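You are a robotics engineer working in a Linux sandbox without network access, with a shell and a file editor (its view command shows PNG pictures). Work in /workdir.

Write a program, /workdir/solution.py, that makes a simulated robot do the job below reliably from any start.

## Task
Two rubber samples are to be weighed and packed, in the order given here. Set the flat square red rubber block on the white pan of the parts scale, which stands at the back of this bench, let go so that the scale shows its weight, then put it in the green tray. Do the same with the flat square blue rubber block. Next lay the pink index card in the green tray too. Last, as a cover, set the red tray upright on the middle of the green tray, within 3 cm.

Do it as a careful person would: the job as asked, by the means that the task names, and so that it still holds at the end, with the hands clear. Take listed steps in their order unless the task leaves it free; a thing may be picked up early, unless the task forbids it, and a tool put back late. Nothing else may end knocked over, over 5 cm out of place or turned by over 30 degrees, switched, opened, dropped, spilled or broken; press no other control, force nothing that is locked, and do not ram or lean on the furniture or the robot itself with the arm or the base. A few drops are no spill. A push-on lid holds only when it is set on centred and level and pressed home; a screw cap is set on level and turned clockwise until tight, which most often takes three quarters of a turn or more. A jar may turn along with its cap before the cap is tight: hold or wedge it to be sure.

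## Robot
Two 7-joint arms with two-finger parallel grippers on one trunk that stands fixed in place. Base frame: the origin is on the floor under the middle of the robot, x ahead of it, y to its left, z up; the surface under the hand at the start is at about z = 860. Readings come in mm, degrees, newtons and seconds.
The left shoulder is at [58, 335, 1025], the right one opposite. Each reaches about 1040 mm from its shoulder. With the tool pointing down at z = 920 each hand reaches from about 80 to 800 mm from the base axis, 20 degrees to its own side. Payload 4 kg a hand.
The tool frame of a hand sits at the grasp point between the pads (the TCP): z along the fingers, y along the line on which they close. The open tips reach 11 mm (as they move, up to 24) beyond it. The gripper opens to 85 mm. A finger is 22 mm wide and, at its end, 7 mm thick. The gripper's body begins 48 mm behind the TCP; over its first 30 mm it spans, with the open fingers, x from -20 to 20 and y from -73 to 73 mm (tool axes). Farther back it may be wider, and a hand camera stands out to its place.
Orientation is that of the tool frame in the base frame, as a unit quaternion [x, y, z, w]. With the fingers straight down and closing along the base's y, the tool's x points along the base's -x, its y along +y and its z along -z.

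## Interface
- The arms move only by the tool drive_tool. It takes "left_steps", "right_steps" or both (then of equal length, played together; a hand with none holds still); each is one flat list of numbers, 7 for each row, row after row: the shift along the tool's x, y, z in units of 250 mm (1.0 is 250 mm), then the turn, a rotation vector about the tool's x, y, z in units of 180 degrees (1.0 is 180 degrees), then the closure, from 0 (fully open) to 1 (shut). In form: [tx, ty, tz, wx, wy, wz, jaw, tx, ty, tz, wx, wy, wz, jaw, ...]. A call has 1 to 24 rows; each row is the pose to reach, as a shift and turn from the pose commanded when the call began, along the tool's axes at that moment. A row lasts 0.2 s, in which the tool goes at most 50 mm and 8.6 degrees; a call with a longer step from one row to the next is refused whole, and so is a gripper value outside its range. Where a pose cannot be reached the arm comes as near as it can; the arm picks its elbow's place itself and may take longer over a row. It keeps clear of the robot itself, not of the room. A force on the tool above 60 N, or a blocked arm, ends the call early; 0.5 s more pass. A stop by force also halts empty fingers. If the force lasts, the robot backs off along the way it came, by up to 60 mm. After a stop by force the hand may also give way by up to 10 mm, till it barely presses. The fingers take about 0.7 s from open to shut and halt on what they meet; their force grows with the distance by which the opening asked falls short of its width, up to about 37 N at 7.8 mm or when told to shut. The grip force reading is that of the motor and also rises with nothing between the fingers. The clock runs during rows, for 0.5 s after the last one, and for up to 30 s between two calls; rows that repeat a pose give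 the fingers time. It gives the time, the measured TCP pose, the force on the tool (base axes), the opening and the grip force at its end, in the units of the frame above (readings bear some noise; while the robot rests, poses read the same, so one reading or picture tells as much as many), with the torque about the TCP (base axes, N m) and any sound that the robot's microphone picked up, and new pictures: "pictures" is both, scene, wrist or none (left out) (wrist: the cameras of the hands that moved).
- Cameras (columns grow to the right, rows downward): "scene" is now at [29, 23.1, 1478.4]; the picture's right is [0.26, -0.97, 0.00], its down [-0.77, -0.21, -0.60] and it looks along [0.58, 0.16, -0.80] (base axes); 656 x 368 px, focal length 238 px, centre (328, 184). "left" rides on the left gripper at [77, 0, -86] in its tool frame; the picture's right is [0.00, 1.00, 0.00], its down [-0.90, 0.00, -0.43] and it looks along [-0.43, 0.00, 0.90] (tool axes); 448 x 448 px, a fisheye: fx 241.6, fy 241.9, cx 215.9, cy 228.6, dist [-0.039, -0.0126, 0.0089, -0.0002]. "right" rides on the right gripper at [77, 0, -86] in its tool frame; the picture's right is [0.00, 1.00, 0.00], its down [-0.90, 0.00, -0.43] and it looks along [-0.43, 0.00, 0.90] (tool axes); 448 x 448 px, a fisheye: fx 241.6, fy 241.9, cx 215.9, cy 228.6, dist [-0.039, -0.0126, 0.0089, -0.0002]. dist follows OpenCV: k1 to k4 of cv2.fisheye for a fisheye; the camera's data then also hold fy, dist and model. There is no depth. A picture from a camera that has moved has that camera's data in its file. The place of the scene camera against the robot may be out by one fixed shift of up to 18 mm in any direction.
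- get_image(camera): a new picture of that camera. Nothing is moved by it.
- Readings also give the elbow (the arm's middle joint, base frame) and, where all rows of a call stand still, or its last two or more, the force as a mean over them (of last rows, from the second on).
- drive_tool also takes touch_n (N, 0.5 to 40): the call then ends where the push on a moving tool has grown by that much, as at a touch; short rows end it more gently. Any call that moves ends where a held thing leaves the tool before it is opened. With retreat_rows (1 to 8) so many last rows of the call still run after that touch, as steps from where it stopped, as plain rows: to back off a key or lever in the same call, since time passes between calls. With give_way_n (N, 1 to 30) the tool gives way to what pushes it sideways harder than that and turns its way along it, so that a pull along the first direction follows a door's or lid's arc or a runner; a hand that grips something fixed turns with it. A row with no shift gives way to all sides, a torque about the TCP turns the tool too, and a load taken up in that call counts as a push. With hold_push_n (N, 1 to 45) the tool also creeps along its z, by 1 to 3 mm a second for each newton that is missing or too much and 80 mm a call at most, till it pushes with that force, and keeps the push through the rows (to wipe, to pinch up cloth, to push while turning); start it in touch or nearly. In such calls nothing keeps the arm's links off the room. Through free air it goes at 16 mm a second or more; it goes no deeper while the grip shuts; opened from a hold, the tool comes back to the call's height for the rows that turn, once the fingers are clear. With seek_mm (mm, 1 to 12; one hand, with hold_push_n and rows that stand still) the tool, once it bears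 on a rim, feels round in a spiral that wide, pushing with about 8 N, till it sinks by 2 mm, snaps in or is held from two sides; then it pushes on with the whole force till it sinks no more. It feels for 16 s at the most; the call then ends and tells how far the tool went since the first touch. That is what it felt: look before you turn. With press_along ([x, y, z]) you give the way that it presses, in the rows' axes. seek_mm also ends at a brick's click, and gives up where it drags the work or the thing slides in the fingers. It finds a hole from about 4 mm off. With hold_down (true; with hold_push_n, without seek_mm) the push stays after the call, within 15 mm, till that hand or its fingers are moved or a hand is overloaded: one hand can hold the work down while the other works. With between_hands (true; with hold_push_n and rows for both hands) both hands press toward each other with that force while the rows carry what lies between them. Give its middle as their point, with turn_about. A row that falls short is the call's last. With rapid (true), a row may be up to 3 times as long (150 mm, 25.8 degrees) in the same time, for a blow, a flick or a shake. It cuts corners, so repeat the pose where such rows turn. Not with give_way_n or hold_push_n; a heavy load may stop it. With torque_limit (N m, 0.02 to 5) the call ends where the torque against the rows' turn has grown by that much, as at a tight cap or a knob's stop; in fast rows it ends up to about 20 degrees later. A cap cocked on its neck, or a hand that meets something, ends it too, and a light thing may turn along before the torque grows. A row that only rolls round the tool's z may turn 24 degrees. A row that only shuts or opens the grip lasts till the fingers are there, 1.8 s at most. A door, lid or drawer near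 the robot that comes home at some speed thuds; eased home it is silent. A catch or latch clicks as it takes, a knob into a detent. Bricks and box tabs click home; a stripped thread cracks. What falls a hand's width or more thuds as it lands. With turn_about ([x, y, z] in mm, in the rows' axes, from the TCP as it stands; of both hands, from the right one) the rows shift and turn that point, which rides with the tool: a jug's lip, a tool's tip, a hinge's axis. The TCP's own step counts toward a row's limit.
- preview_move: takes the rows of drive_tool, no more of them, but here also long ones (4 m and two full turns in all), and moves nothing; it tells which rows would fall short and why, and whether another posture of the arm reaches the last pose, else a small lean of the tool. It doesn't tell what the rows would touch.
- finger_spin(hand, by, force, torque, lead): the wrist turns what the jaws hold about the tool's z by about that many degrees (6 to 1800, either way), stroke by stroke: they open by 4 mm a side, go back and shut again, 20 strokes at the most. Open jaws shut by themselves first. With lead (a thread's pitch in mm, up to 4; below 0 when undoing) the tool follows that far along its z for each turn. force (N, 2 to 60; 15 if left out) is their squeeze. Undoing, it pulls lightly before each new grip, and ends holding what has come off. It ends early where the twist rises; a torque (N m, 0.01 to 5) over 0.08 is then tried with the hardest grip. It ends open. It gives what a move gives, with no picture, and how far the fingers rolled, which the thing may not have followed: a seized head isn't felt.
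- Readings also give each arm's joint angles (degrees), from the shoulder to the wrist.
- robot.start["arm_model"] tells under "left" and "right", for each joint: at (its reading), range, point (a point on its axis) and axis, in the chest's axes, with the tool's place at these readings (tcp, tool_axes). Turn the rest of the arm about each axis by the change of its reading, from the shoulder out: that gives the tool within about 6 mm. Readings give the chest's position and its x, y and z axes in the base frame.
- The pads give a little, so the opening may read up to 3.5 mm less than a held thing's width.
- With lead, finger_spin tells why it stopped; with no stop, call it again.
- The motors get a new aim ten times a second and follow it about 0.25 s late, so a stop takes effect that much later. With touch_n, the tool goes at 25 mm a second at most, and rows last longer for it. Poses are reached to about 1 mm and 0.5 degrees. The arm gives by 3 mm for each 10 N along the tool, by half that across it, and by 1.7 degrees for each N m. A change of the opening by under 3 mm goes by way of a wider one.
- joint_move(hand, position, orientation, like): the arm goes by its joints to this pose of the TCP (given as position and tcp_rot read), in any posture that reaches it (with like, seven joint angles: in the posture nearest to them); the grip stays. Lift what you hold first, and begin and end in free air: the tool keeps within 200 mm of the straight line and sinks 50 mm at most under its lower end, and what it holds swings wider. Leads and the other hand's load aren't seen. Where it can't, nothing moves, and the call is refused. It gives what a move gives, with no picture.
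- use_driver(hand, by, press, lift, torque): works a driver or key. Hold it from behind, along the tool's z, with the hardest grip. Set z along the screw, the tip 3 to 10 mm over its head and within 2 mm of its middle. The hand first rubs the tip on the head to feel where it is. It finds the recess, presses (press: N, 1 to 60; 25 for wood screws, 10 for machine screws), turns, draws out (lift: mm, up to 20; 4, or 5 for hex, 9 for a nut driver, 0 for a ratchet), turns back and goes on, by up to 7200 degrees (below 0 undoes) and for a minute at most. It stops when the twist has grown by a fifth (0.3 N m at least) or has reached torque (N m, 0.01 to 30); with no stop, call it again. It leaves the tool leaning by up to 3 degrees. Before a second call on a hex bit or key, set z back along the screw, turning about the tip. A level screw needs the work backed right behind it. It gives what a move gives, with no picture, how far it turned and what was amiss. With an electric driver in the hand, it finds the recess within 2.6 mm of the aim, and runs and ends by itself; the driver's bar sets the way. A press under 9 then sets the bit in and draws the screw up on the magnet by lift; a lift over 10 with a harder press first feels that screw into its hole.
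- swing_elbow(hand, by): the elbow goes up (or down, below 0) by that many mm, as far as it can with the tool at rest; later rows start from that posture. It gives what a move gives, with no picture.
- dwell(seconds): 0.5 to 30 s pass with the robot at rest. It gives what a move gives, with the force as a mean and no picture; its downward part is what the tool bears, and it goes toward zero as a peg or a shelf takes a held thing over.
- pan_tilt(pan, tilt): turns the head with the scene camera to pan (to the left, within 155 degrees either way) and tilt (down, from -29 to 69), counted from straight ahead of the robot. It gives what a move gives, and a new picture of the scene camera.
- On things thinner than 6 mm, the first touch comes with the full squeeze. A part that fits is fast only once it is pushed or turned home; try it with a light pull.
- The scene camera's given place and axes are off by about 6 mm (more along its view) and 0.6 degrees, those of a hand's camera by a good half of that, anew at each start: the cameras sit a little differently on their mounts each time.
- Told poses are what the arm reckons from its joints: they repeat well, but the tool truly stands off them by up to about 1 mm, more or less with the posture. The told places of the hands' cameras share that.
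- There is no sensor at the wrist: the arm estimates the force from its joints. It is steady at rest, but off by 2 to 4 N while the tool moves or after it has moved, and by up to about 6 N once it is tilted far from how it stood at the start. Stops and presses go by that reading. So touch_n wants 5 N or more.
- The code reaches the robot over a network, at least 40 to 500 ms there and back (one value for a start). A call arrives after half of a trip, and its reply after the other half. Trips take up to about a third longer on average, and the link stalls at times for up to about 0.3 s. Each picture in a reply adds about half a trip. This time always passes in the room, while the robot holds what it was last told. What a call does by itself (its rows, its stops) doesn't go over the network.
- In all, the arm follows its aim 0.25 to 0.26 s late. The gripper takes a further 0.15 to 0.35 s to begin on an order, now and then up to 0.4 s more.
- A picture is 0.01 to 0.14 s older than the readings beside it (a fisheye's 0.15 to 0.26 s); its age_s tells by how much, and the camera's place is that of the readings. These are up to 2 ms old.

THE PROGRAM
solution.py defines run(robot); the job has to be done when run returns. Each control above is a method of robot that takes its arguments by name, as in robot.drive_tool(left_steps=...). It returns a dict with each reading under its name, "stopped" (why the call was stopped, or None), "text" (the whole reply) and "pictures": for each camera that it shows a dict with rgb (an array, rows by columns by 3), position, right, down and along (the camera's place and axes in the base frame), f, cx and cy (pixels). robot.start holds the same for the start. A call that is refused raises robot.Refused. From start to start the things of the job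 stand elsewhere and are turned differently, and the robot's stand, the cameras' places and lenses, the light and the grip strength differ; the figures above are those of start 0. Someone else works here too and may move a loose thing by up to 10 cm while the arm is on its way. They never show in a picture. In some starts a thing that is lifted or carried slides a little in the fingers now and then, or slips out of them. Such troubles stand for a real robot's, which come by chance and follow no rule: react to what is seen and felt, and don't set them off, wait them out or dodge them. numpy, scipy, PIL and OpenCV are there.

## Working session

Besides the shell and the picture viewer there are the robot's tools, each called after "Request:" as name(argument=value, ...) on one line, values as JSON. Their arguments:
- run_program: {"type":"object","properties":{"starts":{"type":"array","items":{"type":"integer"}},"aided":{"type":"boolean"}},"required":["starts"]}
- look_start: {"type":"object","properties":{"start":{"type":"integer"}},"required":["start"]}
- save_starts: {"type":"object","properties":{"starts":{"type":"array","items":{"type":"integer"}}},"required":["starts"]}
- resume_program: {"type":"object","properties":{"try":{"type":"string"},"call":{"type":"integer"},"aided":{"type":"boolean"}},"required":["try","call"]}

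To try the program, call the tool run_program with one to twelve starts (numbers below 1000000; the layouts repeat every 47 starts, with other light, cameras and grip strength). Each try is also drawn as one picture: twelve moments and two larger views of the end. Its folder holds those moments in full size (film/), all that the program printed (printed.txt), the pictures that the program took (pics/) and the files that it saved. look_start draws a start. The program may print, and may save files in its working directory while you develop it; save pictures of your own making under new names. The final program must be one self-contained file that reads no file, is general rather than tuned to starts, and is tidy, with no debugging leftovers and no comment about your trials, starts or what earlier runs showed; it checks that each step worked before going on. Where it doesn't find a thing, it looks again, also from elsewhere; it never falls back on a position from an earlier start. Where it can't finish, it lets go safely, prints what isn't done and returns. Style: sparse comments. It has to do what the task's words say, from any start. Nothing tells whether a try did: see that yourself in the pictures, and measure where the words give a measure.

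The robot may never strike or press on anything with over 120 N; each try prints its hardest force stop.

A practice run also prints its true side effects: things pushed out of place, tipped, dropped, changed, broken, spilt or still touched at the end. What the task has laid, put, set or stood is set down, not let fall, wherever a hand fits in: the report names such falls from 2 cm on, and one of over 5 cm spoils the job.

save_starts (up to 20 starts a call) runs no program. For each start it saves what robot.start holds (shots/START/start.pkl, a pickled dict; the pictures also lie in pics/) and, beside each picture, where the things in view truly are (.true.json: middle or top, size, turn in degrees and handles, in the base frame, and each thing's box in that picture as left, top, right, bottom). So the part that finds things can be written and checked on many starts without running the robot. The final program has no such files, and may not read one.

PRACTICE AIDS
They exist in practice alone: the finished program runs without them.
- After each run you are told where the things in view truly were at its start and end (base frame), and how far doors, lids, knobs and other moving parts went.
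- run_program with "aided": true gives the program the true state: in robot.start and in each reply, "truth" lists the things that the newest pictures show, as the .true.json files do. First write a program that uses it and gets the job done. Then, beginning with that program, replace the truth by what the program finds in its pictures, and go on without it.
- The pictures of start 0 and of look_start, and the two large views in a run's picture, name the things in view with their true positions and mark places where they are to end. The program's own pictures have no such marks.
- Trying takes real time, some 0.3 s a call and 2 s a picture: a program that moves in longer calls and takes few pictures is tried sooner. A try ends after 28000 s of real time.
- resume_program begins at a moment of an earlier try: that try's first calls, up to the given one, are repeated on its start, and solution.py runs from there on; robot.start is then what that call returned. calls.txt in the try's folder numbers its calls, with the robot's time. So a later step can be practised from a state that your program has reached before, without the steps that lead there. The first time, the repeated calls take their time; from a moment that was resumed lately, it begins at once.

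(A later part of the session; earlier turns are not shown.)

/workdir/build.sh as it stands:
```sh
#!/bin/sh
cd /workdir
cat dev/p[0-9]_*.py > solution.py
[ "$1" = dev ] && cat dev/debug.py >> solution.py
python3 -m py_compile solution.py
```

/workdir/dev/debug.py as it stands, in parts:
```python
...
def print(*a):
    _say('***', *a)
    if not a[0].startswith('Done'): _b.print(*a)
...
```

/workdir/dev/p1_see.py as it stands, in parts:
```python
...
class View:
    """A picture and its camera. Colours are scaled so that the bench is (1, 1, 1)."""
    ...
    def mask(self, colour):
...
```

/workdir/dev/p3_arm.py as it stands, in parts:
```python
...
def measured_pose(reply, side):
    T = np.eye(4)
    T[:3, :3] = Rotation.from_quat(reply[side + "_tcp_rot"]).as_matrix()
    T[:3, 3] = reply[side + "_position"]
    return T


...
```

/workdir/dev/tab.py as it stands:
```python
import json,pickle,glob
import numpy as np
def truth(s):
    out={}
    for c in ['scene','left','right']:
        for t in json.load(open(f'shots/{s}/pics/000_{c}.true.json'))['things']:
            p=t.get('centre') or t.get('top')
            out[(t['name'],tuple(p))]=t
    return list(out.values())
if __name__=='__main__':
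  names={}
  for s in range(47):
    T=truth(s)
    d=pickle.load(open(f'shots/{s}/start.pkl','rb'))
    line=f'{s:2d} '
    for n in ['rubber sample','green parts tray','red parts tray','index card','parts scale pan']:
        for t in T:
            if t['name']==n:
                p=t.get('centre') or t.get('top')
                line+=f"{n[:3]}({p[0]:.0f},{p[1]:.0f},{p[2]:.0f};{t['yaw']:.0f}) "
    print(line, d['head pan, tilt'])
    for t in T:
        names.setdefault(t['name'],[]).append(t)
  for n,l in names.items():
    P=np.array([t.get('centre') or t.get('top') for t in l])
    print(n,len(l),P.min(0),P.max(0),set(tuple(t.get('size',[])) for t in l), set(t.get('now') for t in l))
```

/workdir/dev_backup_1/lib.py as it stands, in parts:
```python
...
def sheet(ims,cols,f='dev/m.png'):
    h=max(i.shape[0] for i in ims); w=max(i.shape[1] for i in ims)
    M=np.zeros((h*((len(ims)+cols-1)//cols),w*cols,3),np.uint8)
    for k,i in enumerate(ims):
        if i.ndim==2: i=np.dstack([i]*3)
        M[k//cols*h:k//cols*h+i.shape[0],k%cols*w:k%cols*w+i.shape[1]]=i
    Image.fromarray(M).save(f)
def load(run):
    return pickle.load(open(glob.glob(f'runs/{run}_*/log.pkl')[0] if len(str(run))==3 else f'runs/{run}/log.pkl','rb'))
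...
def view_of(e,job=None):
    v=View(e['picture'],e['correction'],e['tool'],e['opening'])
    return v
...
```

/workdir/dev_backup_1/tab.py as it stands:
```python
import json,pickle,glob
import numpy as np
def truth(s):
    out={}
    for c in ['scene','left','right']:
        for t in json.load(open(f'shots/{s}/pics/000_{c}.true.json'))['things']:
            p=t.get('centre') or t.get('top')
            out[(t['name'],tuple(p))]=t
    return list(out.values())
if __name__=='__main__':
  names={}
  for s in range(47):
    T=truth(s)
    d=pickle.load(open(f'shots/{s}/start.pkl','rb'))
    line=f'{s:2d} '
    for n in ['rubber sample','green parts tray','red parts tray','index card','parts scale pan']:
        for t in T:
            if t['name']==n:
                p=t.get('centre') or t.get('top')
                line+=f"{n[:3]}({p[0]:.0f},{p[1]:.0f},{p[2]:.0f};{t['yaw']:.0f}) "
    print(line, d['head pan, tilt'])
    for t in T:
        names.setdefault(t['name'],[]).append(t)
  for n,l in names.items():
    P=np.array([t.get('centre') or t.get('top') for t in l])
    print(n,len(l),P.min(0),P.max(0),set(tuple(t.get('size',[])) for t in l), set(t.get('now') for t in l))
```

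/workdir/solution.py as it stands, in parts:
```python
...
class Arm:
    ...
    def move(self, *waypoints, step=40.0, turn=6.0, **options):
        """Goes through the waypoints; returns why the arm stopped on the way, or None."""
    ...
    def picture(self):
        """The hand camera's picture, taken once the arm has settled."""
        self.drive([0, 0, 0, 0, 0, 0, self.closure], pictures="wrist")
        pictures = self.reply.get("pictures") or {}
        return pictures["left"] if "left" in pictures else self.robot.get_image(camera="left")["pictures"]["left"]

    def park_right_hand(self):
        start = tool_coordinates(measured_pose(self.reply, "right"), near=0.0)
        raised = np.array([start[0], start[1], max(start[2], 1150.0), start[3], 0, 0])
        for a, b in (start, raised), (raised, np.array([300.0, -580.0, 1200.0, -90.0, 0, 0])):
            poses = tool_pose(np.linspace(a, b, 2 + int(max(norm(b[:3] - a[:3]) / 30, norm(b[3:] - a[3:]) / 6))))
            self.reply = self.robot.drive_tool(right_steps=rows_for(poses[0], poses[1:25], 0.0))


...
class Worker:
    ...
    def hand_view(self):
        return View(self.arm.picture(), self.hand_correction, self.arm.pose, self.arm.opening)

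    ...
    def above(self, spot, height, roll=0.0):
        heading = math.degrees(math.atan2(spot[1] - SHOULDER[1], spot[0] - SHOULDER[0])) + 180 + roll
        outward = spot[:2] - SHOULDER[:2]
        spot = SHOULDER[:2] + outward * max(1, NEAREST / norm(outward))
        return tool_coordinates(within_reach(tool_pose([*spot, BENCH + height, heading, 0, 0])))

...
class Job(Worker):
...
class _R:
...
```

Request:
run_program(starts=[0,41,3], aided=true)

```text
start 0: the program ran to its end; ended at 335 s after 183 calls; force stops 0; side effects: none; picture: runs/012_start0/film.png
truly, at the start (base frame, mm): rubber sample middle [976.0, 216.0, 868.0], turned 55.0 degrees; parts scale pan top [535.0, -255.0, 898.0], turned 180.0 degrees; green parts tray middle [649.0, 95.0, 877.0], turned 3.0 degrees; rubber sample middle [400.0, 292.0, 868.0], turned 9.0 degrees; index card middle [554.0, 255.0, 861.0], turned -8.0 degrees; red parts tray middle [493.0, -74.0, 877.0], turned -88.0 degrees; parts scale power switch middle [408.0, -188.0, 927.0], turned to 44.0 degrees (shut 0.0, open 44.0); parts scale tare button middle [355.0, -189.0, 917.0], slid to -0.0 (shut 0.0, open 3.0); parts scale hold button middle [302.0, -189.0, 917.0], slid to -0.0 (shut 0.0, open 3.0); parts scale load cell middle [535.0, -255.0, 895.0], slid to 0.0 (shut -1.0, open 4.0); rubber stamp middle [290.0, 100.0, 899.0], turned 180.0 degrees; nose cone middle [290.0, 0.0, 897.0], turned 177.0 degrees; parts scale cord middle [345.0, -414.0, 874.0]; servo tester pulse dial middle [743.0, -186.0, 921.0], turned to 0.0 degrees (shut 0.0, open 100.0); parts scale plug middle [335.0, -496.0, 960.0], turned 180.0 degrees; servo tester middle [820.0, -230.0, 920.0], turned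 180.0 degrees
truly, at the end (base frame, mm): parts scale pan top [535.0, -255.0, 898.0], turned 180.0 degrees; green parts tray middle [650.0, 95.0, 877.0], turned 3.0 degrees; red parts tray middle [649.0, 95.0, 912.0], turned 3.0 degrees; parts scale plug middle [335.0, -496.0, 960.0], turned 180.0 degrees; servo middle [810.0, -10.0, 878.0], turned 175.0 degrees; servo tester pulse dial middle [743.0, -186.0, 921.0], turned to 0.0 degrees (shut 0.0, open 100.0); servo middle [890.0, -10.0, 878.0], turned -173.0 degrees; servo tester power switch middle [823.0, -180.0, 920.0], turned to -0.0 degrees (shut 0.0, open 44.0); servo tester middle [820.0, -230.0, 920.0], turned 180.0 degrees; parts scale load cell middle [535.0, -255.0, 895.0], slid to -0.0 (shut -1.0, open 4.0); parts scale cord middle [345.0, -414.0, 874.0]; servo middle [970.0, -10.0, 878.0], turned -178.0 degrees; parts scale tare button middle [355.0, -189.0, 917.0], slid to -0.0 (shut 0.0, open 3.0); nose cone middle [290.0, 0.0, 897.0], turned 177.0 degrees; rubber stamp middle [290.0, 100.0, 899.0], turned 180.0 degrees; parts scale hold button middle [302.0, -189.0, 917.0], slid to -0.0 (shut 0.0, open 3.0)
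truly, parts that move: parts scale power switch turns from 0 (shut) to 44 (open) degrees: 44 at the start, 44 to 44 on the way, 44 at the end; parts scale tare button slides from 0 (shut) to 3 (open) mm: -0 at the start, -0 to -0 on the way, -0 at the end; parts scale hold button slides from 0 (shut) to 3 (open) mm: -0 at the start, -0 to -0 on the way, -0 at the end; parts scale load cell slides from -1 (shut) to 4 (open) mm: 0 at the start, 0 to 0.2 on the way, -0 at the end; servo tester pulse dial turns from 0 (shut) to 100 (open) degrees: 0 at the start, 0 to 0 on the way, 0 at the end; servo tester power switch turns from 0 (shut) to 44 (open) degrees: -0 at the start, -0 to -0 on the way, -0 at the end; hardness tester zero button slides from 0 (shut) to 3 (open) mm: -0 at the start, -0 to -0 on the way, -0 at the end; servo tester pointer turns from -50 (shut) to 50 (open) degrees: 0 at the start, 0 to 0 on the way, 0 at the end

start 41: the program ran to its end; ended at 345 s after 185 calls; force stops 0; side effects: none; picture: runs/012_start41/film.png
truly, at the start (base frame, mm): rubber sample middle [570.0, 202.0, 868.0], turned -133.0 degrees; parts scale pan top [485.0, -255.0, 898.0], turned 180.0 degrees; green parts tray middle [749.0, 91.0, 877.0], turned -111.0 degrees; rubber sample middle [193.0, 170.0, 868.0], turned 19.0 degrees; index card middle [387.0, 153.0, 861.0], turned -101.0 degrees; red parts tray middle [413.0, 4.0, 877.0], turned -77.0 degrees; parts scale power switch middle [358.0, -188.0, 927.0], turned to 44.0 degrees (shut 0.0, open 44.0); parts scale tare button middle [305.0, -189.0, 917.0], slid to -0.0 (shut 0.0, open 3.0); parts scale hold button middle [252.0, -189.0, 917.0], slid to -0.0 (shut 0.0, open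 3.0); nose cone middle [240.0, -72.0, 897.0], turned 177.0 degrees; rubber stamp middle [240.0, 100.0, 899.0], turned 180.0 degrees; parts scale load cell middle [485.0, -255.0, 895.0], slid to 0.0 (shut -1.0, open 4.0); servo tester pulse dial middle [693.0, -186.0, 921.0], turned to 0.0 degrees (shut 0.0, open 100.0); parts scale cord middle [295.0, -414.0, 874.0]; parts scale plug middle [285.0, -496.0, 960.0], turned 180.0 degrees
truly, at the end (base frame, mm): parts scale pan top [485.0, -255.0, 898.0], turned 180.0 degrees; green parts tray middle [747.0, 92.0, 877.0], turned -110.0 degrees; red parts tray middle [748.0, 92.0, 912.0], turned -111.0 degrees; parts scale plug middle [285.0, -496.0, 960.0], turned 180.0 degrees; servo middle [760.0, -82.0, 878.0], turned 175.0 degrees; servo middle [840.0, -82.0, 878.0], turned -173.0 degrees; servo tester pulse dial middle [693.0, -186.0, 921.0], turned to 0.0 degrees (shut 0.0, open 100.0); servo middle [920.0, -82.0, 878.0], turned -178.0 degrees; parts scale cord middle [295.0, -414.0, 874.0]; servo tester middle [770.0, -230.0, 920.0], turned 180.0 degrees
truly, parts that move: parts scale power switch turns from 0 (shut) to 44 (open) degrees: 44 at the start, 44 to 44 on the way, 44 at the end; parts scale tare button slides from 0 (shut) to 3 (open) mm: -0 at the start, -0 to -0 on the way, -0 at the end; parts scale hold button slides from 0 (shut) to 3 (open) mm: -0 at the start, -0 to -0 on the way, -0 at the end; parts scale load cell slides from -1 (shut) to 4 (open) mm: 0 at the start, 0 to 0.2 on the way, -0 at the end; servo tester pulse dial turns from 0 (shut) to 100 (open) degrees: 0 at the start, 0 to 0 on the way, 0 at the end; servo tester power switch turns from 0 (shut) to 44 (open) degrees: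 -0 at the start, -0 to -0 on the way, -0 at the end; hardness tester zero button slides from 0 (shut) to 3 (open) mm: -0 at the start, -0 to -0 on the way, -0 at the end; hardness tester ram slides from 0 (shut) to 46 (open) mm: 0 at the start, 0 to 0 on the way, 0 at the end

start 3: the program ran to its end; ended at 630 s after 317 calls; force stops 0; side effects: none; picture: runs/012_start3/film.png
truly, at the start (base frame, mm): rubber sample middle [559.0, 229.0, 868.0], turned -69.0 degrees; parts scale pan top [485.0, -255.0, 898.0], turned 180.0 degrees; green parts tray middle [604.0, 77.0, 877.0], turned -132.0 degrees; rubber sample middle [322.0, 270.0, 868.0], turned -58.0 degrees; index card middle [368.0, 128.0, 861.0], turned -173.0 degrees; red parts tray middle [407.0, -43.0, 877.0], turned -110.0 degrees; parts scale power switch middle [358.0, -188.0, 927.0], turned to 44.0 degrees (shut 0.0, open 44.0); parts scale tare button middle [305.0, -189.0, 917.0], slid to -0.0 (shut 0.0, open 3.0); parts scale load cell middle [485.0, -255.0, 895.0], slid to 0.0 (shut -1.0, open 4.0); parts scale hold button middle [252.0, -189.0, 917.0], slid to -0.0 (shut 0.0, open 3.0); rubber stamp middle [240.0, 100.0, 899.0], turned 180.0 degrees; servo tester pulse dial middle [693.0, -186.0, 921.0], turned to 0.0 degrees (shut 0.0, open 100.0); nose cone middle [240.0, 27.0, 897.0], turned 177.0 degrees; parts scale cord middle [295.0, -414.0, 874.0]; parts scale plug middle [285.0, -496.0, 960.0], turned 180.0 degrees; servo tester middle [770.0, -230.0, 920.0], turned 180.0 degrees
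truly, at the end (base frame, mm): parts scale pan top [485.0, -255.0, 898.0], turned 180.0 degrees; green parts tray middle [603.0, 78.0, 877.0], turned -132.0 degrees; red parts tray middle [603.0, 77.0, 912.0], turned -131.0 degrees; parts scale plug middle [285.0, -496.0, 960.0], turned 180.0 degrees; servo middle [760.0, 17.0, 878.0], turned 175.0 degrees; servo middle [840.0, 17.0, 878.0], turned -173.0 degrees; servo middle [920.0, 17.0, 878.0], turned -178.0 degrees; servo tester pulse dial middle [693.0, -186.0, 921.0], turned to 0.0 degrees (shut 0.0, open 100.0); parts scale cord middle [295.0, -414.0, 874.0]; servo tester middle [770.0, -230.0, 920.0], turned 180.0 degrees
truly, parts that move: parts scale power switch turns from 0 (shut) to 44 (open) degrees: 44 at the start, 44 to 44 on the way, 44 at the end; parts scale tare button slides from 0 (shut) to 3 (open) mm: -0 at the start, -0 to -0 on the way, -0 at the end; parts scale load cell slides from -1 (shut) to 4 (open) mm: 0 at the start, 0 to 0.2 on the way, -0 at the end; parts scale hold button slides from 0 (shut) to 3 (open) mm: -0 at the start, -0 to -0 on the way, -0 at the end; servo tester pulse dial turns from 0 (shut) to 100 (open) degrees: 0 at the start, 0 to 0 on the way, 0 at the end; servo tester power switch turns from 0 (shut) to 44 (open) degrees: -0 at the start, -0 to -0 on the way, -0 at the end; hardness tester zero button slides from 0 (shut) to 3 (open) mm: -0 at the start, -0 to -0 on the way, -0 at the end; hardness tester ram slides from 0 (shut) to 46 (open) mm: 0 at the start, 0 to 0 on the way, 0 at the end
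Setback: the index card slipped out of the fingers.
Setback: the index card is not to be seen.
Setback: the index card is not to be seen.
Setback: the index card is not to be seen.
```

```bash
cd /workdir && cut -c1-190 runs/012_start0/dev.txt | grep -v ranked | sed -n 1,200p | tail -n +45; echo; grep -n -A200 "Done: put the blue" runs/012_start3/dev.txt | cut -c1-200 | grep -v ranked
```

```text
 162.4 #85 lower ends -1.5 [-0.6, 0.5, 2.5] [48.2, 59.7, -20.9, 35.7, 26.9, 72.3, -31.1]
 169.0 #89 track blue block True (536.7,-257.7,898.0 y-30.9 t0.0) err [-0.3 -0.7  0. ] yaw 0.1 truetilt 0
 169.0 #90 *** Done: weigh the blue block
 169.0 #91 grasp blue block (533.3,-255.7,925.2 y-30.9 t17.0) open 66   cost 0.0 cpu 0.4
 177.2 #94 track blue block True (536.7,-257.9,898.0 y-30.9 t0.0) err [-0.3 -0.9  0. ] yaw 0.1 truetilt 0
 180.8 #96 track blue block True (536.6,-258.2,898.0 y-30.9 t0.0) err [-0.4 -1.2  0. ] yaw 0.1 truetilt 0
 186.0 #99 lower ends -0.1 [-1.3, 0.7, 0.2] [48.2, 59.0, -19.7, 37.2, 25.5, 70.7, -31.1]
 190.6 #102 hold blue block (534.9,-258.5,925.7 y-30.5 t1.0) err [-2.2 -0.4 -2.3] yaw 0.5 truetilt 0 open 44.0
 190.6 #103 placement (613.3,92.0,893.1 y1.9 t16.1) thing (615.7,91.3,864.0 y2.7 t0.0) cpu 0.1
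 190.6 #103 route [ 533. -256.  955.  149.] [599. -77. 938.] [613.  92. 938. 182.] top 955 cpu 0.2
 198.0 #106 hold blue block (616.2,91.0,909.8 y2.4 t1.1) err [-0.7 -2.  -1.2] yaw 0.4 truetilt 1 open 44.0
 198.0 #106 track green tray True (648.8,92.7,860.0 y2.8 t0.0) err [-1.2 -1.3  0.5] yaw -0.2 truetilt 0
 198.0 #107 placement (613.0,92.0,892.3 y2.0 t17.0) thing (615.9,91.1,864.0 y2.8 t0.0) cpu 0.1
 202.7 #110    stop stopped in row 8 (left hand): the force on the tool changed by as much as was asked; the commanded pose now li [613.3, 92.0, 891.5] [-0.4, 0.9, 1.4] 44.0 []
 204.9 #110 lower ends -0.8 [-0.4, 0.9, 1.4] [20.3, 38.9, -12.7, 84.0, 24.5, 46.0, -46.7]
 211.5 #114 track green tray True (649.0,92.7,860.0 y2.8 t0.0) err [-1.  -1.3  0.5] yaw -0.2 truetilt 0
 211.5 #114 track blue block True (616.5,91.2,864.0 y2.4 t0.0) err [-0.5 -1.8  0. ] yaw 0.4 truetilt 0
 211.5 #114 *** Done: put the blue block in the green tray
 211.5 #115 grasp index card (554.2,254.8,874.6 y-8.3 t0.0) open 85.0 detour flush cost 0.0 cpu 0.1
 218.3 #118 track index card True (553.8,253.1,860.0 y171.8 t0.0) err [-0.2 -1.9  0. ] yaw -0.2 truetilt 0
 221.6 #120 track index card True (553.4,253.2,860.0 y171.8 t0.0) err [-0.6 -1.8  0. ] yaw -0.2 truetilt 0
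 224.5 #123    stop stopped in row 10 (left hand): the force on the tool changed by as much as was asked; the commanded pose now l [553.2, 253.0, 870.7] [-0.4, 1.5, 2.5] 84.9 []
 227.1 #123 lower ends -3.9 [-0.4, 1.5, 2.5] [-3.5, 37.7, -19.7, 89.9, 14.5, 55.0, -12.5]
 228.9 #125 placement (565.2,284.2,874.4 y-90.0 t0.1) thing (565.0,285.0,860.0 y90.0 t0.0) cpu 0.1
 228.9 #125 route [554. 253. 874. 172.] [560. 270. 888.] [565. 284. 882.  90.] top 888 cpu 0.1
 244.4 #132 track index card True (565.1,284.1,860.0 y89.9 t0.0) err [ 0.1 -0.9  0. ] yaw -0.1 truetilt 0
 244.4 #133 preview left hand would fall short: row 23, 24 (row 23: joint 6, 7 at its end (1 is at the shoulder); short by 5.0 mm and 40.0 degrees; another posture of the arm reaches the las
 244.4 #134 grasp index card (565.1,337.1,862.6 y-90.1 t0.0) open 85.0   cost 1.8 cpu 0.1
 249.8 #137 track index card True (565.1,283.6,860.0 y90.0 t0.0) err [ 0.1 -1.4  0. ] yaw -0.0 truetilt 0
 253.1 #139 track index card True (564.7,283.4,860.0 y90.1 t0.0) err [-0.3 -1.6  0. ] yaw 0.1 truetilt 0
 258.6 #142 lower ends 0.0 [-0.3, -0.2, 0.6] [-23.8, 43.6, -39.5, 88.9, 30.8, 58.7, 65.8]
 263.0 #145 hold index card (564.7,283.6,891.8 y90.1 t0.5) err [-0.3 -1.4  1.8] yaw 0.1 truetilt 0 open 75.6
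 263.0 #146 placement (596.7,92.4,881.4 y2.5 t0.2) thing (648.9,94.7,880.0 y-177.2 t0.0) cpu 0.0
 263.0 #146 route [565. 336. 893.  90.] [582. 208. 919.] [597.  92. 911. 183.] top 919 cpu 0.2
 271.6 #149 hold index card (648.8,94.4,909.8 y-177.0 t0.3) err [-0.2 -1.6  1.8] yaw -0.0 truetilt 0 open 75.6
 271.6 #149 track green tray True (650.0,92.8,860.0 y2.8 t0.0) err [-0.  -1.2  0.5] yaw -0.2 truetilt 0
 271.6 #150 placement (598.3,93.3,881.5 y2.5 t0.4) thing (649.9,94.8,880.0 y-177.2 t0.0) cpu 0.0
 275.9 #153    stop stopped in row 7 (left hand): the force on the tool changed by as much as was asked; the commanded pose now li [598.9, 92.8, 883.2] [0.6, 0.8, 1.8] 75.6 []
 277.9 #153 lower ends 1.7 [0.6, 0.8, 1.8] [15.5, 47.2, -16.9, 67.3, 13.4, 67.5, -34.7]
 284.6 #157 track green tray True (649.5,93.5,860.0 y2.4 t0.0) err [-0.5 -1.5  0.5] yaw -0.6 truetilt 0
 284.6 #157 track index card True (651.5,95.3,880.0 y-177.0 t0.0) err [ 0.5 -1.7  0. ] yaw -0.0 truetilt 0
 284.6 #157 *** Done: lay the index card in the green tray
 284.6 #158 grasp red tray (434.9,-77.4,895.0 y-88.2 t0.0) open 30   cost 0.0 cpu 0.3
 295.1 #162 track red tray True (492.4,-75.3,860.0 y91.7 t0.0) err [-0.6 -1.3  0.5] yaw -0.3 truetilt 0
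 298.5 #164 track red tray True (492.5,-75.0,860.0 y91.7 t0.0) err [-0.5 -1.   0.5] yaw -0.3 truetilt 0
 304.4 #167 lower ends 0.0 [0.4, 0.6, 0.8] [28.3, 45.7, -36.5, 75.3, 27.2, 67.8, 21.6]
 309.2 #170 hold red tray (491.6,-74.4,890.2 y91.7 t0.6) err [-0.3 -0.6  0.7] yaw -0.3 truetilt 0 open 4.0
 309.2 #171 placement (651.7,35.4,930.0 y2.4 t0.6) thing (649.5,93.5,895.0 y-177.6 t0.0) cpu 0.0
 309.2 #171 route [434. -76. 925.  92.] [515.  26. 944.] [620.  79. 960. 182.] top 960 cpu 0.2
 318.0 #174 hold red tray (618.1,137.2,923.6 y-177.5 t1.0) err [-0.1 -1.1 -0.9] yaw -0.5 truetilt 1 open 4.0
 318.0 #174 track green tray True (649.3,93.7,860.0 y2.4 t0.0) err [-0.7 -1.3  0.5] yaw -0.6 truetilt 0
 318.0 #175 placement (651.8,36.8,932.0 y2.4 t0.8) thing (649.3,93.7,895.0 y-177.6 t0.0) cpu 0.0
 322.8 #178    stop stopped in row 9 (left hand): the force on the tool changed by as much as was asked; the commanded pose now li [651.1, 37.6, 930.3] [-1.4, -1.3, 0.0] 4.0 []
 325.3 #178 lower ends -1.7 [-1.4, -1.3, 0.0] [22.2, 55.9, -13.3, 39.1, 10.9, 85.6, -33.1]
 332.2 #182 track red tray True (648.9,93.3,895.0 y-177.4 t0.0) err [-0.1 -1.7  0.5] yaw -0.4 truetilt 0
 332.2 #182 *** Done: set the red tray on the green tray

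74: 220.7 #125 *** Done: put the blue block in the green tray
77- 220.7 #126 grasp index card (368.1,127.6,874.6 y7.4 t0.0) open 85.0 detour flush cost 0.0 cpu 0.2
78- 227.9 #129 track index card True (368.8,127.1,860.0 y7.2 t0.0) err [ 0.8 -0.9  0. ] yaw 0.2 truetilt 0
79- 231.2 #131 track index card True (368.6,126.8,860.0 y7.3 t0.0) err [ 0.6 -1.2  0. ] yaw 0.3 truetilt 0
80- 233.9 #134    stop stopped in row 9 (left hand): the force on the tool changed by as much as was asked; the commanded pose now li [369.0, 126.4, 871.3] [-1.5, -0.6, 1.2] 85.2 []
81- 236.4 #134 lower ends -3.3 [-1.5, -0.6, 1.2] [19.3, 23.7, -18.3, 115.2, 10.7, 42.7, -51.3]
82- 238.1 #136 placement (371.7,287.3,875.1 y90.0 t0.2) thing (370.0,287.0,860.0 y90.0 t0.0) cpu 0.1
83- 238.1 #136 route [369. 125. 875. 187.] [370. 211. 889.] [372. 287. 883. 270.] top 889 cpu 0.2
84- 238.1 #137    stop stopped in row 14 (left hand): the held thing left the tool; the commanded pose is now the measured one [370.2, 237.6, 885.1] [2.0, 1.3, 3.0] 66.0 []
85- 243.4 #138 *** Setback: the index card slipped out of the fingers.
86- 265.9 #148 examine index card [377. 228.] score 0.23 (373.5,229.0,862.6 y-137.6 t0.3)
87- 305.1 #162 *** Setback: the index card is not to be seen.
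88- 351.0 #180 examine index card [374. 227.] score 0.17 (396.9,212.6,871.6 y-138.1 t65.1)
89- 370.9 #188 *** Setback: the index card is not to be seen.
90- 395.7 #199 examine index card [377. 228.] score 0.44 (374.0,229.3,862.3 y-137.7 t0.4)
91- 434.5 #213 FOUND index card (374.0,229.3,860.0 y-137.7 t0.0) up 1.00 err [1.  0.3 0. ] yaw -0.7 truetilt 0
94- 434.5 #214 grasp index card (374.0,229.3,874.6 y42.3 t0.0) open 85.0 detour flush cost 0.0 cpu 0.2
95- 443.5 #218 track index card True (374.3,229.4,860.0 y-136.8 t0.0) err [1.3 0.4 0. ] yaw 0.2 truetilt 0
96- 446.7 #220 track index card True (373.9,228.6,860.0 y-137.2 t0.0) err [ 0.9 -0.4  0. ] yaw -0.2 truetilt 0
97- 449.5 #223    stop stopped in row 9 (left hand): the force on the tool changed by as much as was asked; the commanded pose now li [373.6, 229.1, 871.1] [0.9, -0.3, 0.8] 85.2 []
98- 451.9 #223 lower ends -3.5 [0.9, -0.3, 0.8] [-12.2, 23.1, -38.3, 121.8, 21.3, 41.7, -82.9]
99- 453.8 #225 placement (370.5,287.4,874.7 y89.9 t0.2) thing (370.0,287.0,860.0 y-90.0 t0.0) cpu 0.1
100- 453.8 #225 route [375. 228. 875. 223.] [373. 258. 889.] [371. 287. 883. 270.] top 889 cpu 0.1
101- 465.8 #231 track index card True (370.8,287.4,860.0 y-90.2 t0.0) err [1.8 0.4 0. ] yaw -0.2 truetilt 0
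103- 465.8 #232 grasp index card (371.0,340.4,862.6 y89.8 t0.0) open 85.0   cost 1.8 cpu 0.2
104- 470.8 #235 track index card False (370.8,287.4,860.0 y-90.2 t0.0) err [1.8 0.4 0. ] yaw -0.2 truetilt 0
105- 500.5 #248 examine index card [368. 277.] score 0.18 (374.2,288.9,878.7 y-90.4 t10.3)
106- 524.3 #258 *** Setback: the index card is not to be seen.
107- 548.9 #269 examine index card [374. 286.] score 0.61 (370.6,286.9,861.3 y-90.9 t1.2)
108- 548.9 #269 FOUND index card (370.6,286.9,860.0 y-90.9 t0.0) up 1.00 err [ 1.6 -0.1  0. ] yaw -0.9 truetilt 0
110- 548.9 #270 grasp index card (371.4,339.8,862.6 y89.1 t0.0) open 85.0   cost 1.8 cpu 0.1
111- 556.9 #273 track index card True (370.7,286.6,860.0 y-90.4 t0.0) err [ 1.7 -0.4  0. ] yaw -0.4 truetilt 0
112- 560.2 #275 track index card True (370.8,286.1,860.0 y-90.4 t0.0) err [ 1.8 -0.9  0. ] yaw -0.4 truetilt 0
113- 565.5 #278 lower ends 0.0 [-0.7, -1.2, 0.9] [-33.3, 22.7, -40.4, 125.6, 23.8, 39.1, -113.6]
114- 569.7 #281 hold index card (370.4,286.9,891.1 y-90.7 t0.4) err [ 1.4 -0.1  1.1] yaw -0.7 truetilt 0 open 75.6
115- 569.7 #282 placement (639.6,114.7,881.1 y48.1 t0.1) thing (604.9,76.2,880.0 y-132.4 t0.0) cpu 0.0
116- 569.7 #282 route [371. 339. 892. 270.] [469. 184. 912.] [640. 115. 911. 228.] top 919 cpu 0.1
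117- 576.9 #285 hold index card (604.8,75.9,910.4 y-132.6 t0.2) err [ 0.9 -0.1  1.4] yaw -0.6 truetilt 1 open 75.6
118- 576.9 #285 track green tray True (604.8,75.6,860.0 y47.6 t0.0) err [ 0.8 -1.4  0.5] yaw -0.4 truetilt 0
119- 576.9 #286 placement (638.2,115.9,880.7 y48.2 t0.3) thing (603.3,77.0,880.0 y-132.4 t0.0) cpu 0.1
120- 580.8 #289    stop stopped in row 5 (left hand): the force on the tool changed by as much as was asked; the commanded pose now li [638.0, 115.7, 883.1] [-0.3, -1.9, 3.1] 75.6 []
121- 582.5 #289 lower ends 2.4 [-0.3, -1.9, 3.1] [2.7, 56.5, -44.4, 59.2, 36.8, 76.5, -89.3]
122- 588.8 #293 track green tray True (604.1,77.1,860.0 y48.2 t0.0) err [ 1.1 -0.9  0.5] yaw 0.2 truetilt 0
123- 588.8 #293 track index card True (602.2,77.6,880.0 y-131.2 t0.0) err [ 0.2 -0.4  0. ] yaw -0.2 truetilt 0
124- 588.8 #293 *** Done: lay the index card in the green tray
126- 588.8 #294 grasp red tray (431.9,24.8,895.0 y-19.6 t0.0) open 30   cost 1.0 cpu 0.2
127- 597.0 #297 track red tray True (406.8,-43.7,860.0 y70.5 t0.0) err [-0.2 -0.7  0.5] yaw 0.5 truetilt 0
128- 600.4 #299 track red tray True (406.7,-43.8,860.0 y70.4 t0.0) err [-0.3 -0.8  0.5] yaw 0.4 truetilt 0
129- 606.3 #302 lower ends -0.3 [0.1, 0.2, 0.5] [5.5, 46.7, -60.7, 91.4, 43.2, 68.1, -55.7]
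130- 610.7 #305 hold red tray (406.3,-44.0,889.0 y70.6 t0.7) err [-0.8 -0.3  0.5] yaw 0.6 truetilt 1 open 4.1
131- 610.7 #306 placement (653.7,131.0,930.0 y-41.8 t0.4) thing (604.1,77.1,895.0 y48.2 t0.0) cpu 0.0
132- 610.7 #306 route [431.  24. 925. 161.] [526.  76. 944.] [601. 117. 960. 138.] top 960 cpu 0.2
133- 615.5 #308 hold red tray (553.4,64.7,916.9 y47.5 t3.5) err [-0.3 -0.1  3.4] yaw -0.5 truetilt 1 open 4.1
134- 615.5 #308 track green tray True (603.4,77.2,860.0 y48.2 t0.0) err [ 0.4 -0.8  0.5] yaw 0.2 truetilt 0
135- 615.5 #309 placement (652.9,132.9,932.1 y-41.1 t4.2) thing (603.4,77.2,895.0 y48.2 t0.0) cpu 0.0
136- 620.2 #312    stop stopped in row 3 (left hand): the force on the tool changed by as much as was asked; the commanded pose now li [652.9, 133.0, 939.5] [0.8, -1.9, -0.6] 4.1 []
137- 621.5 #312 lower ends 7.4 [0.8, -1.9, -0.6] [-2.1, 62.0, -64.8, 46.7, 48.5, 92.9, 1.6]
138- 628.0 #316 track red tray True (603.7,76.5,895.0 y48.9 t0.0) err [ 0.7 -0.5  0.5] yaw -0.1 truetilt 0
139- 628.0 #316 *** Done: set the red tray on the green tray
```

View /workdir/runs/012_start3/film.png

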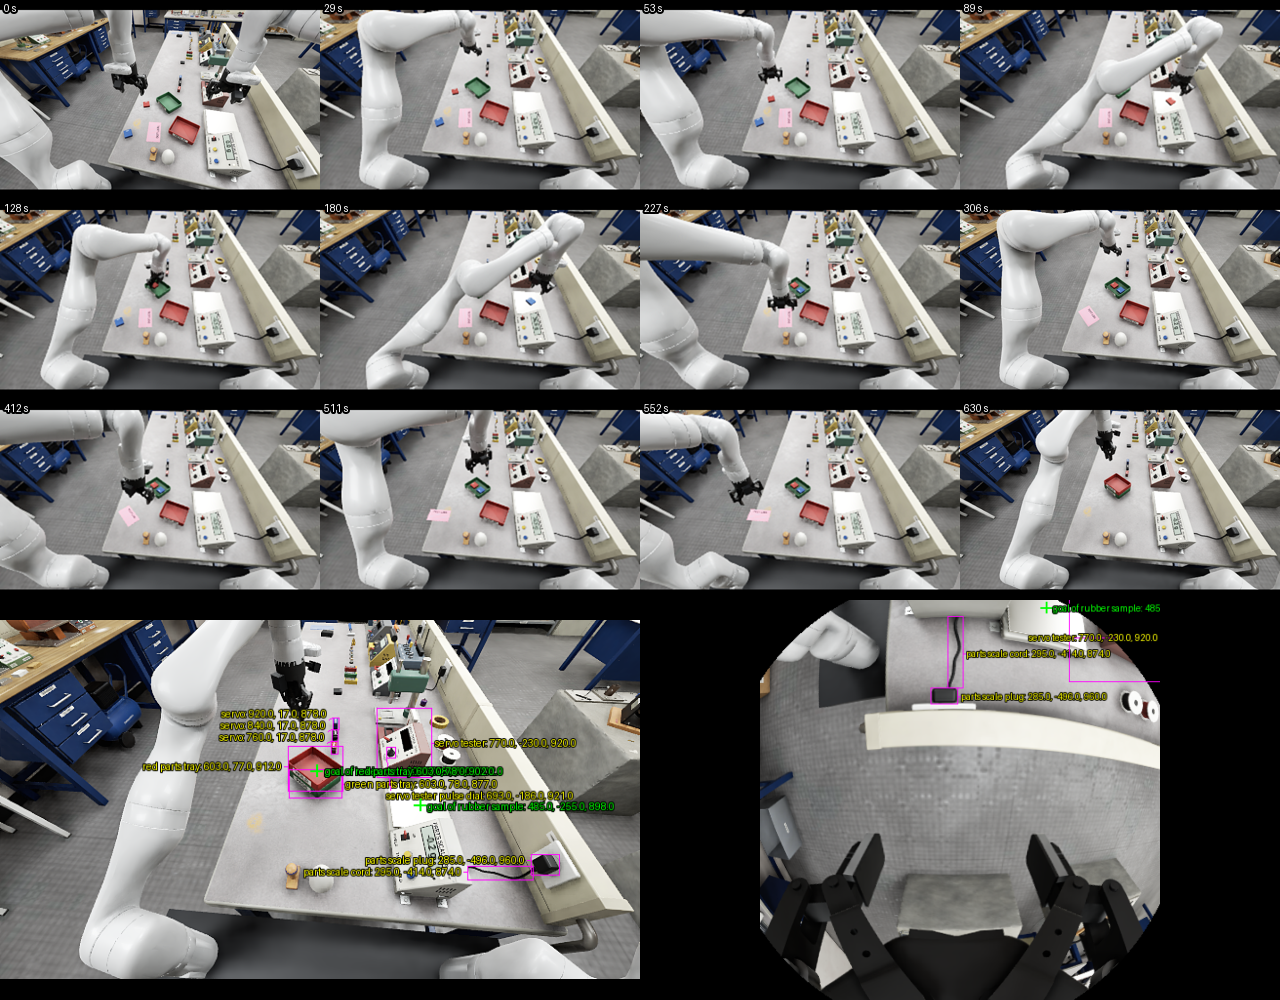

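```bash
cd /workdir && cat dev/t7.py && python3 - <<'E'
exec(open('dev/lib.py').read())
log=load('012_start3')
ims=[]
for k,e in enumerate(log):
    if 140<=e['n']<=150 or 232<=e['n']<=248:
        v=view_of(e); print(k,e['n'],v.white)
        ims+= [v.raw.astype(np.uint8)]; ims+=[v.mask('pink')*255]
sheet([cv2.resize(i,None,fx=.7,fy=.7) for i in ims[:20]],4)
E
```

```text
exec(open('dev/lib.py').read())
log=load(sys.argv[1]); ims=[]
for k in map(int,sys.argv[3:]):
    e=log[k]; v=view_of(e); im=v.raw.astype(np.uint8).copy()
    cs,_=cv2.findContours(v.mask(sys.argv[2]),cv2.RETR_LIST,cv2.CHAIN_APPROX_NONE); cv2.drawContours(im,cs,-1,(0,255,255),1)
    cv2.putText(im,str(k),(5,20),0,.7,(255,255,0),2); ims.append(im); print(k,e['n'],v.bench_colour())
sheet(ims,3)
30 142 [234. 222. 218.]
31 144 [230. 218. 214.]
32 146 [243. 231. 227.]
33 148 [255. 252. 248.]
60 235 [255. 254. 253.]
61 239 [253. 242. 237.]
62 242 [252. 240. 235.]
63 244 [254. 244. 240.]
64 246 [216. 205. 201.]
65 248 [254. 245. 241.]
```

View /workdir/dev/m.png

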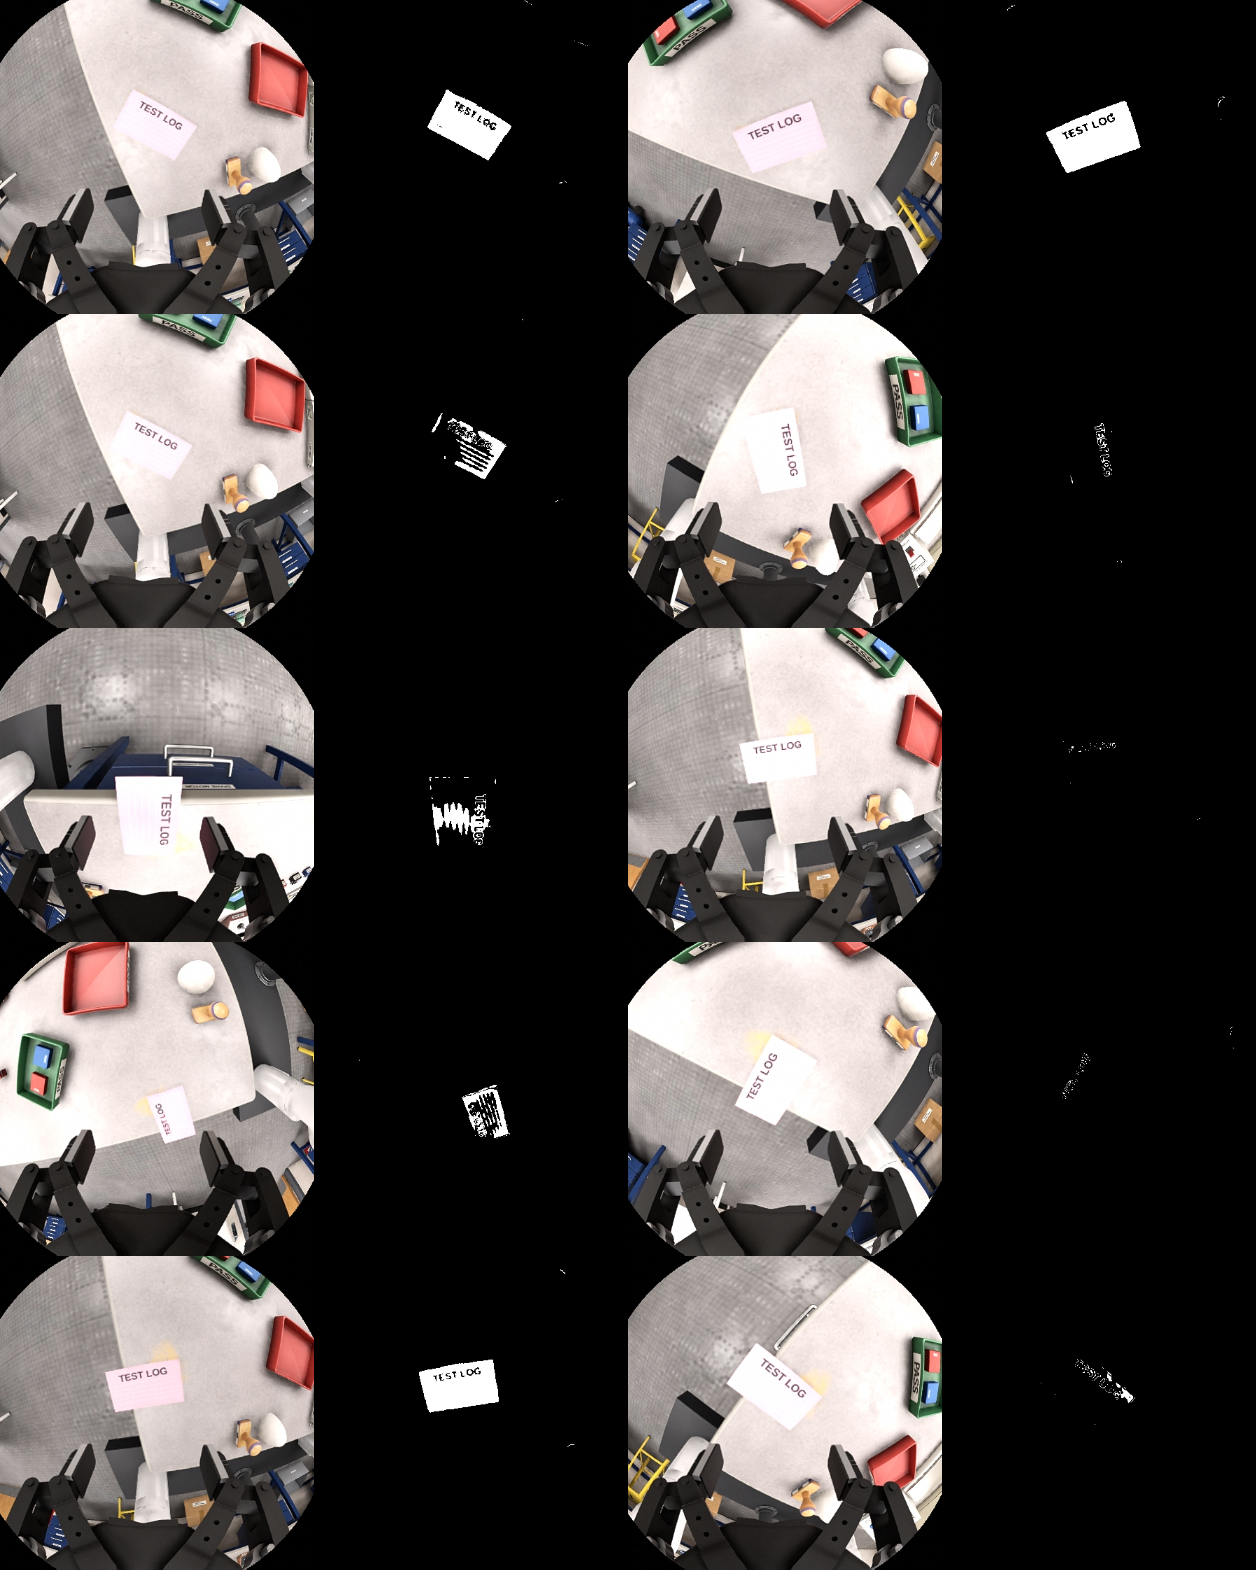

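```bash
cd /workdir && cat > dev/exp_expo.py <<'E'


def run(robot):
    _J[0] = job = Job(_R(robot))
    arm = job.arm
    arm.park_right_hand()
    for spot, h, roll in ((500, 60), 200, 0), ((371, 287), 200, 0), ((371, 340), 90, 90), ((371, 287), 200, 0), ((371, 287), 157, -50), ((371, 287), 200, 0), ((500, 60), 200, 0):
        arm.move(job.above(np.array(spot, float), h, roll))
        out = []
        for k in range(6):
            v = job.hand_view()
            out.append('%.1f: %d/%d' % (arm.reply['time'], v.white[1], v.raw.mean()))
            if k > 2: robot.dwell(seconds=3)
        _b.print(spot, h, roll, ' '.join(out))
    _b.print([k for k in arm.picture()])
E
./build.sh dev && cat dev/exp_expo.py >> solution.py
```

```text
(no output)
```

Request:
run_program(starts=[3], aided=true)

```text
start 3: the program ran to its end; ended at 152 s after 74 calls; force stops 0; side effects: none; picture: runs/013_start3/film.png
truly, at the start (base frame, mm): rubber sample middle [559.0, 229.0, 868.0], turned -69.0 degrees; parts scale pan top [485.0, -255.0, 898.0], turned 180.0 degrees; green parts tray middle [604.0, 77.0, 877.0], turned -132.0 degrees; rubber sample middle [322.0, 270.0, 868.0], turned -58.0 degrees; index card middle [368.0, 128.0, 861.0], turned -173.0 degrees; red parts tray middle [407.0, -43.0, 877.0], turned -110.0 degrees; parts scale power switch middle [358.0, -188.0, 927.0], turned to 44.0 degrees (shut 0.0, open 44.0); parts scale tare button middle [305.0, -189.0, 917.0], slid to -0.0 (shut 0.0, open 3.0); parts scale load cell middle [485.0, -255.0, 895.0], slid to 0.0 (shut -1.0, open 4.0); parts scale hold button middle [252.0, -189.0, 917.0], slid to -0.0 (shut 0.0, open 3.0); rubber stamp middle [240.0, 100.0, 899.0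], turned 180.0 degrees; servo tester pulse dial middle [693.0, -186.0, 921.0], turned to 0.0 degrees (shut 0.0, open 100.0); nose cone middle [240.0, 27.0, 897.0], turned 177.0 degrees; parts scale cord middle [295.0, -414.0, 874.0]; parts scale plug middle [285.0, -496.0, 960.0], turned 180.0 degrees; servo tester middle [770.0, -230.0, 920.0], turned 180.0 degrees
truly, at the end (base frame, mm): rubber sample middle [559.0, 229.0, 868.0], turned -69.0 degrees; parts scale pan top [485.0, -255.0, 898.0], turned 180.0 degrees; green parts tray middle [604.0, 77.0, 877.0], turned -132.0 degrees; rubber sample middle [322.0, 270.0, 868.0], turned -58.0 degrees; index card middle [368.0, 128.0, 861.0], turned -173.0 degrees; red parts tray middle [407.0, -43.0, 877.0], turned -110.0 degrees; parts scale plug middle [285.0, -496.0, 960.0], turned 180.0 degrees; nose cone middle [240.0, 27.0, 897.0], turned 177.0 degrees; rubber stamp middle [240.0, 100.0, 899.0], turned 180.0 degrees; parts scale power switch middle [358.0, -188.0, 927.0], turned to 44.0 degrees (shut 0.0, open 44.0); servo middle [760.0, 17.0, 878.0], turned 175.0 degrees; servo tester pulse dial middle [693.0, -186.0, 921.0], turned to 0.0 degrees (shut 0.0, open 100.0); parts scale tare button middle [305.0, -189.0, 917.0], slid to -0.0 (shut 0.0, open 3.0); parts scale load cell middle [485.0, -255.0, 895.0], slid to 0.0 (shut -1.0, open 4.0); parts scale cord middle [295.0, -414.0, 874.0]; parts scale hold button middle [252.0, -189.0, 917.0], slid to -0.0 (shut 0.0, open 3.0)
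truly, parts that move: parts scale power switch turns from 0 (shut) to 44 (open) degrees: 44 at the start, 44 to 44 on the way, 44 at the end; parts scale tare button slides from 0 (shut) to 3 (open) mm: -0 at the start, -0 to -0 on the way, -0 at the end; parts scale load cell slides from -1 (shut) to 4 (open) mm: 0 at the start, 0 to 0 on the way, 0 at the end; parts scale hold button slides from 0 (shut) to 3 (open) mm: -0 at the start, -0 to -0 on the way, -0 at the end; servo tester pulse dial turns from 0 (shut) to 100 (open) degrees: 0 at the start, 0 to 0 on the way, 0 at the end; servo tester power switch turns from 0 (shut) to 44 (open) degrees: -0 at the start, -0 to -0 on the way, -0 at the end; preparation bench spare motor drawer slides from 0 (shut) to 328 (open) mm: 0 at the start, 0 to 0 on the way, 0 at the end
(500, 60) 200 0 13.0: 225/142 14.0: 218/136 15.0: 222/139 16.0: 241/149 20.7: 241/149 25.4: 236/147
(371, 287) 200 0 32.6: 206/125 33.6: 230/138 34.6: 238/141 35.6: 223/135 40.3: 213/128 45.0: 199/120
(371, 340) 90 90 54.1: 210/103 55.1: 251/122 56.1: 241/118 57.2: 253/123 61.9: 239/117 66.5: 239/117
(371, 287) 200 0 75.7: 213/129 76.7: 216/130 77.7: 209/126 78.7: 205/124 83.4: 219/133 88.1: 227/137
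(371, 287) 157 -50 95.6: 228/145 96.6: 228/145 97.7: 215/137 98.7: 233/146 103.4: 239/148 108.0: 222/141
(371, 287) 200 0 115.6: 220/133 116.6: 227/137 117.6: 209/126 118.7: 248/146 123.3: 216/130 128.0: 233/139
(500, 60) 200 0 135.2: 228/143 136.2: 246/152 137.2: 245/151 138.2: 228/143 142.9: 225/141 147.6: 242/150
['position', 'right', 'down', 'along', 'f', 'cx', 'cy', 'fy', 'dist', 'model', 'age_s', 'rgb']
```

```bash
cd /workdir && python3 - <<'E'
exec(open('dev/lib.py').read())
L=[];H=[];R=[]
for s in range(47):
    st=pickle.load(open(f'shots/{s}/start.pkl','rb'))
    L.append(View(st['pictures']['left'],np.zeros(6),measured_pose(st,'left')).white[1]); H.append(View(st['pictures']['scene'],np.zeros(6)).white[1])
    R.append(View(st['pictures']['right'],np.zeros(6),measured_pose(st,'right')).white[1])
o=np.argsort(L)
for i in o: print(i,int(L[i]),int(H[i]),int(R[i]),end=' | ')
print()
for r in glob.glob('runs/009*')+glob.glob('runs/012*'):
    log=pickle.load(open(r+'/log.pkl','rb')); w=[int(view_of(e).white[1]) for e in log]
    print(r,w[:5],np.percentile(w,[10,50,90]))
E
```

```text
43 157 199 193 | 17 165 158 165 | 28 168 199 176 | 27 170 157 151 | 37 170 186 204 | 39 176 189 179 | 20 180 235 199 | 4 182 181 216 | 25 184 192 180 | 22 185 185 172 | 18 185 207 199 | 10 186 183 171 | 8 186 195 187 | 1 187 232 194 | 16 188 171 174 | 9 189 214 221 | 44 190 183 147 | 13 191 179 175 | 34 192 209 219 | 14 193 186 235 | 31 193 194 188 | 15 193 211 231 | 32 194 197 189 | 30 195 214 198 | 23 195 203 185 | 40 195 182 188 | 0 198 176 197 | 21 199 184 162 | 33 200 192 222 | 2 200 219 184 | 26 201 206 193 | 41 202 213 208 | 12 204 189 200 | 35 206 206 183 | 11 206 181 178 | 45 207 183 197 | 6 207 193 212 | 46 208 193 178 | 38 210 194 236 | 29 211 199 216 | 24 212 228 208 |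 5 216 208 177 | 36 220 199 187 | 7 221 201 170 | 42 224 197 192 | 3 244 193 193 | 19 254 203 187 | 
runs/009_start13 [197, 162, 185, 175, 185] [163.6 174.  192.2]
runs/009_start18 [208, 192, 182, 202, 195] [182.8 196.  213.2]
runs/009_start41 [217, 202, 218, 216, 208] [183.3 204.  219.4]
runs/009_start44 [206, 179, 207, 210, 205] [189.6 210.  227.2]
runs/009_start0 [196, 201, 186, 205, 207] [180.4 199.  213.8]
runs/009_start19 [255, 255, 255, 255, 255] [254. 255. 255.]
runs/012_start3 [224, 249, 240, 232, 247] [215.  231.5 251.7]
runs/012_start0 [223, 195, 190, 217, 197] [174.4 195.  210.9]
runs/012_start41 [205, 210, 216, 212, 227] [187.  207.  218.1]
```

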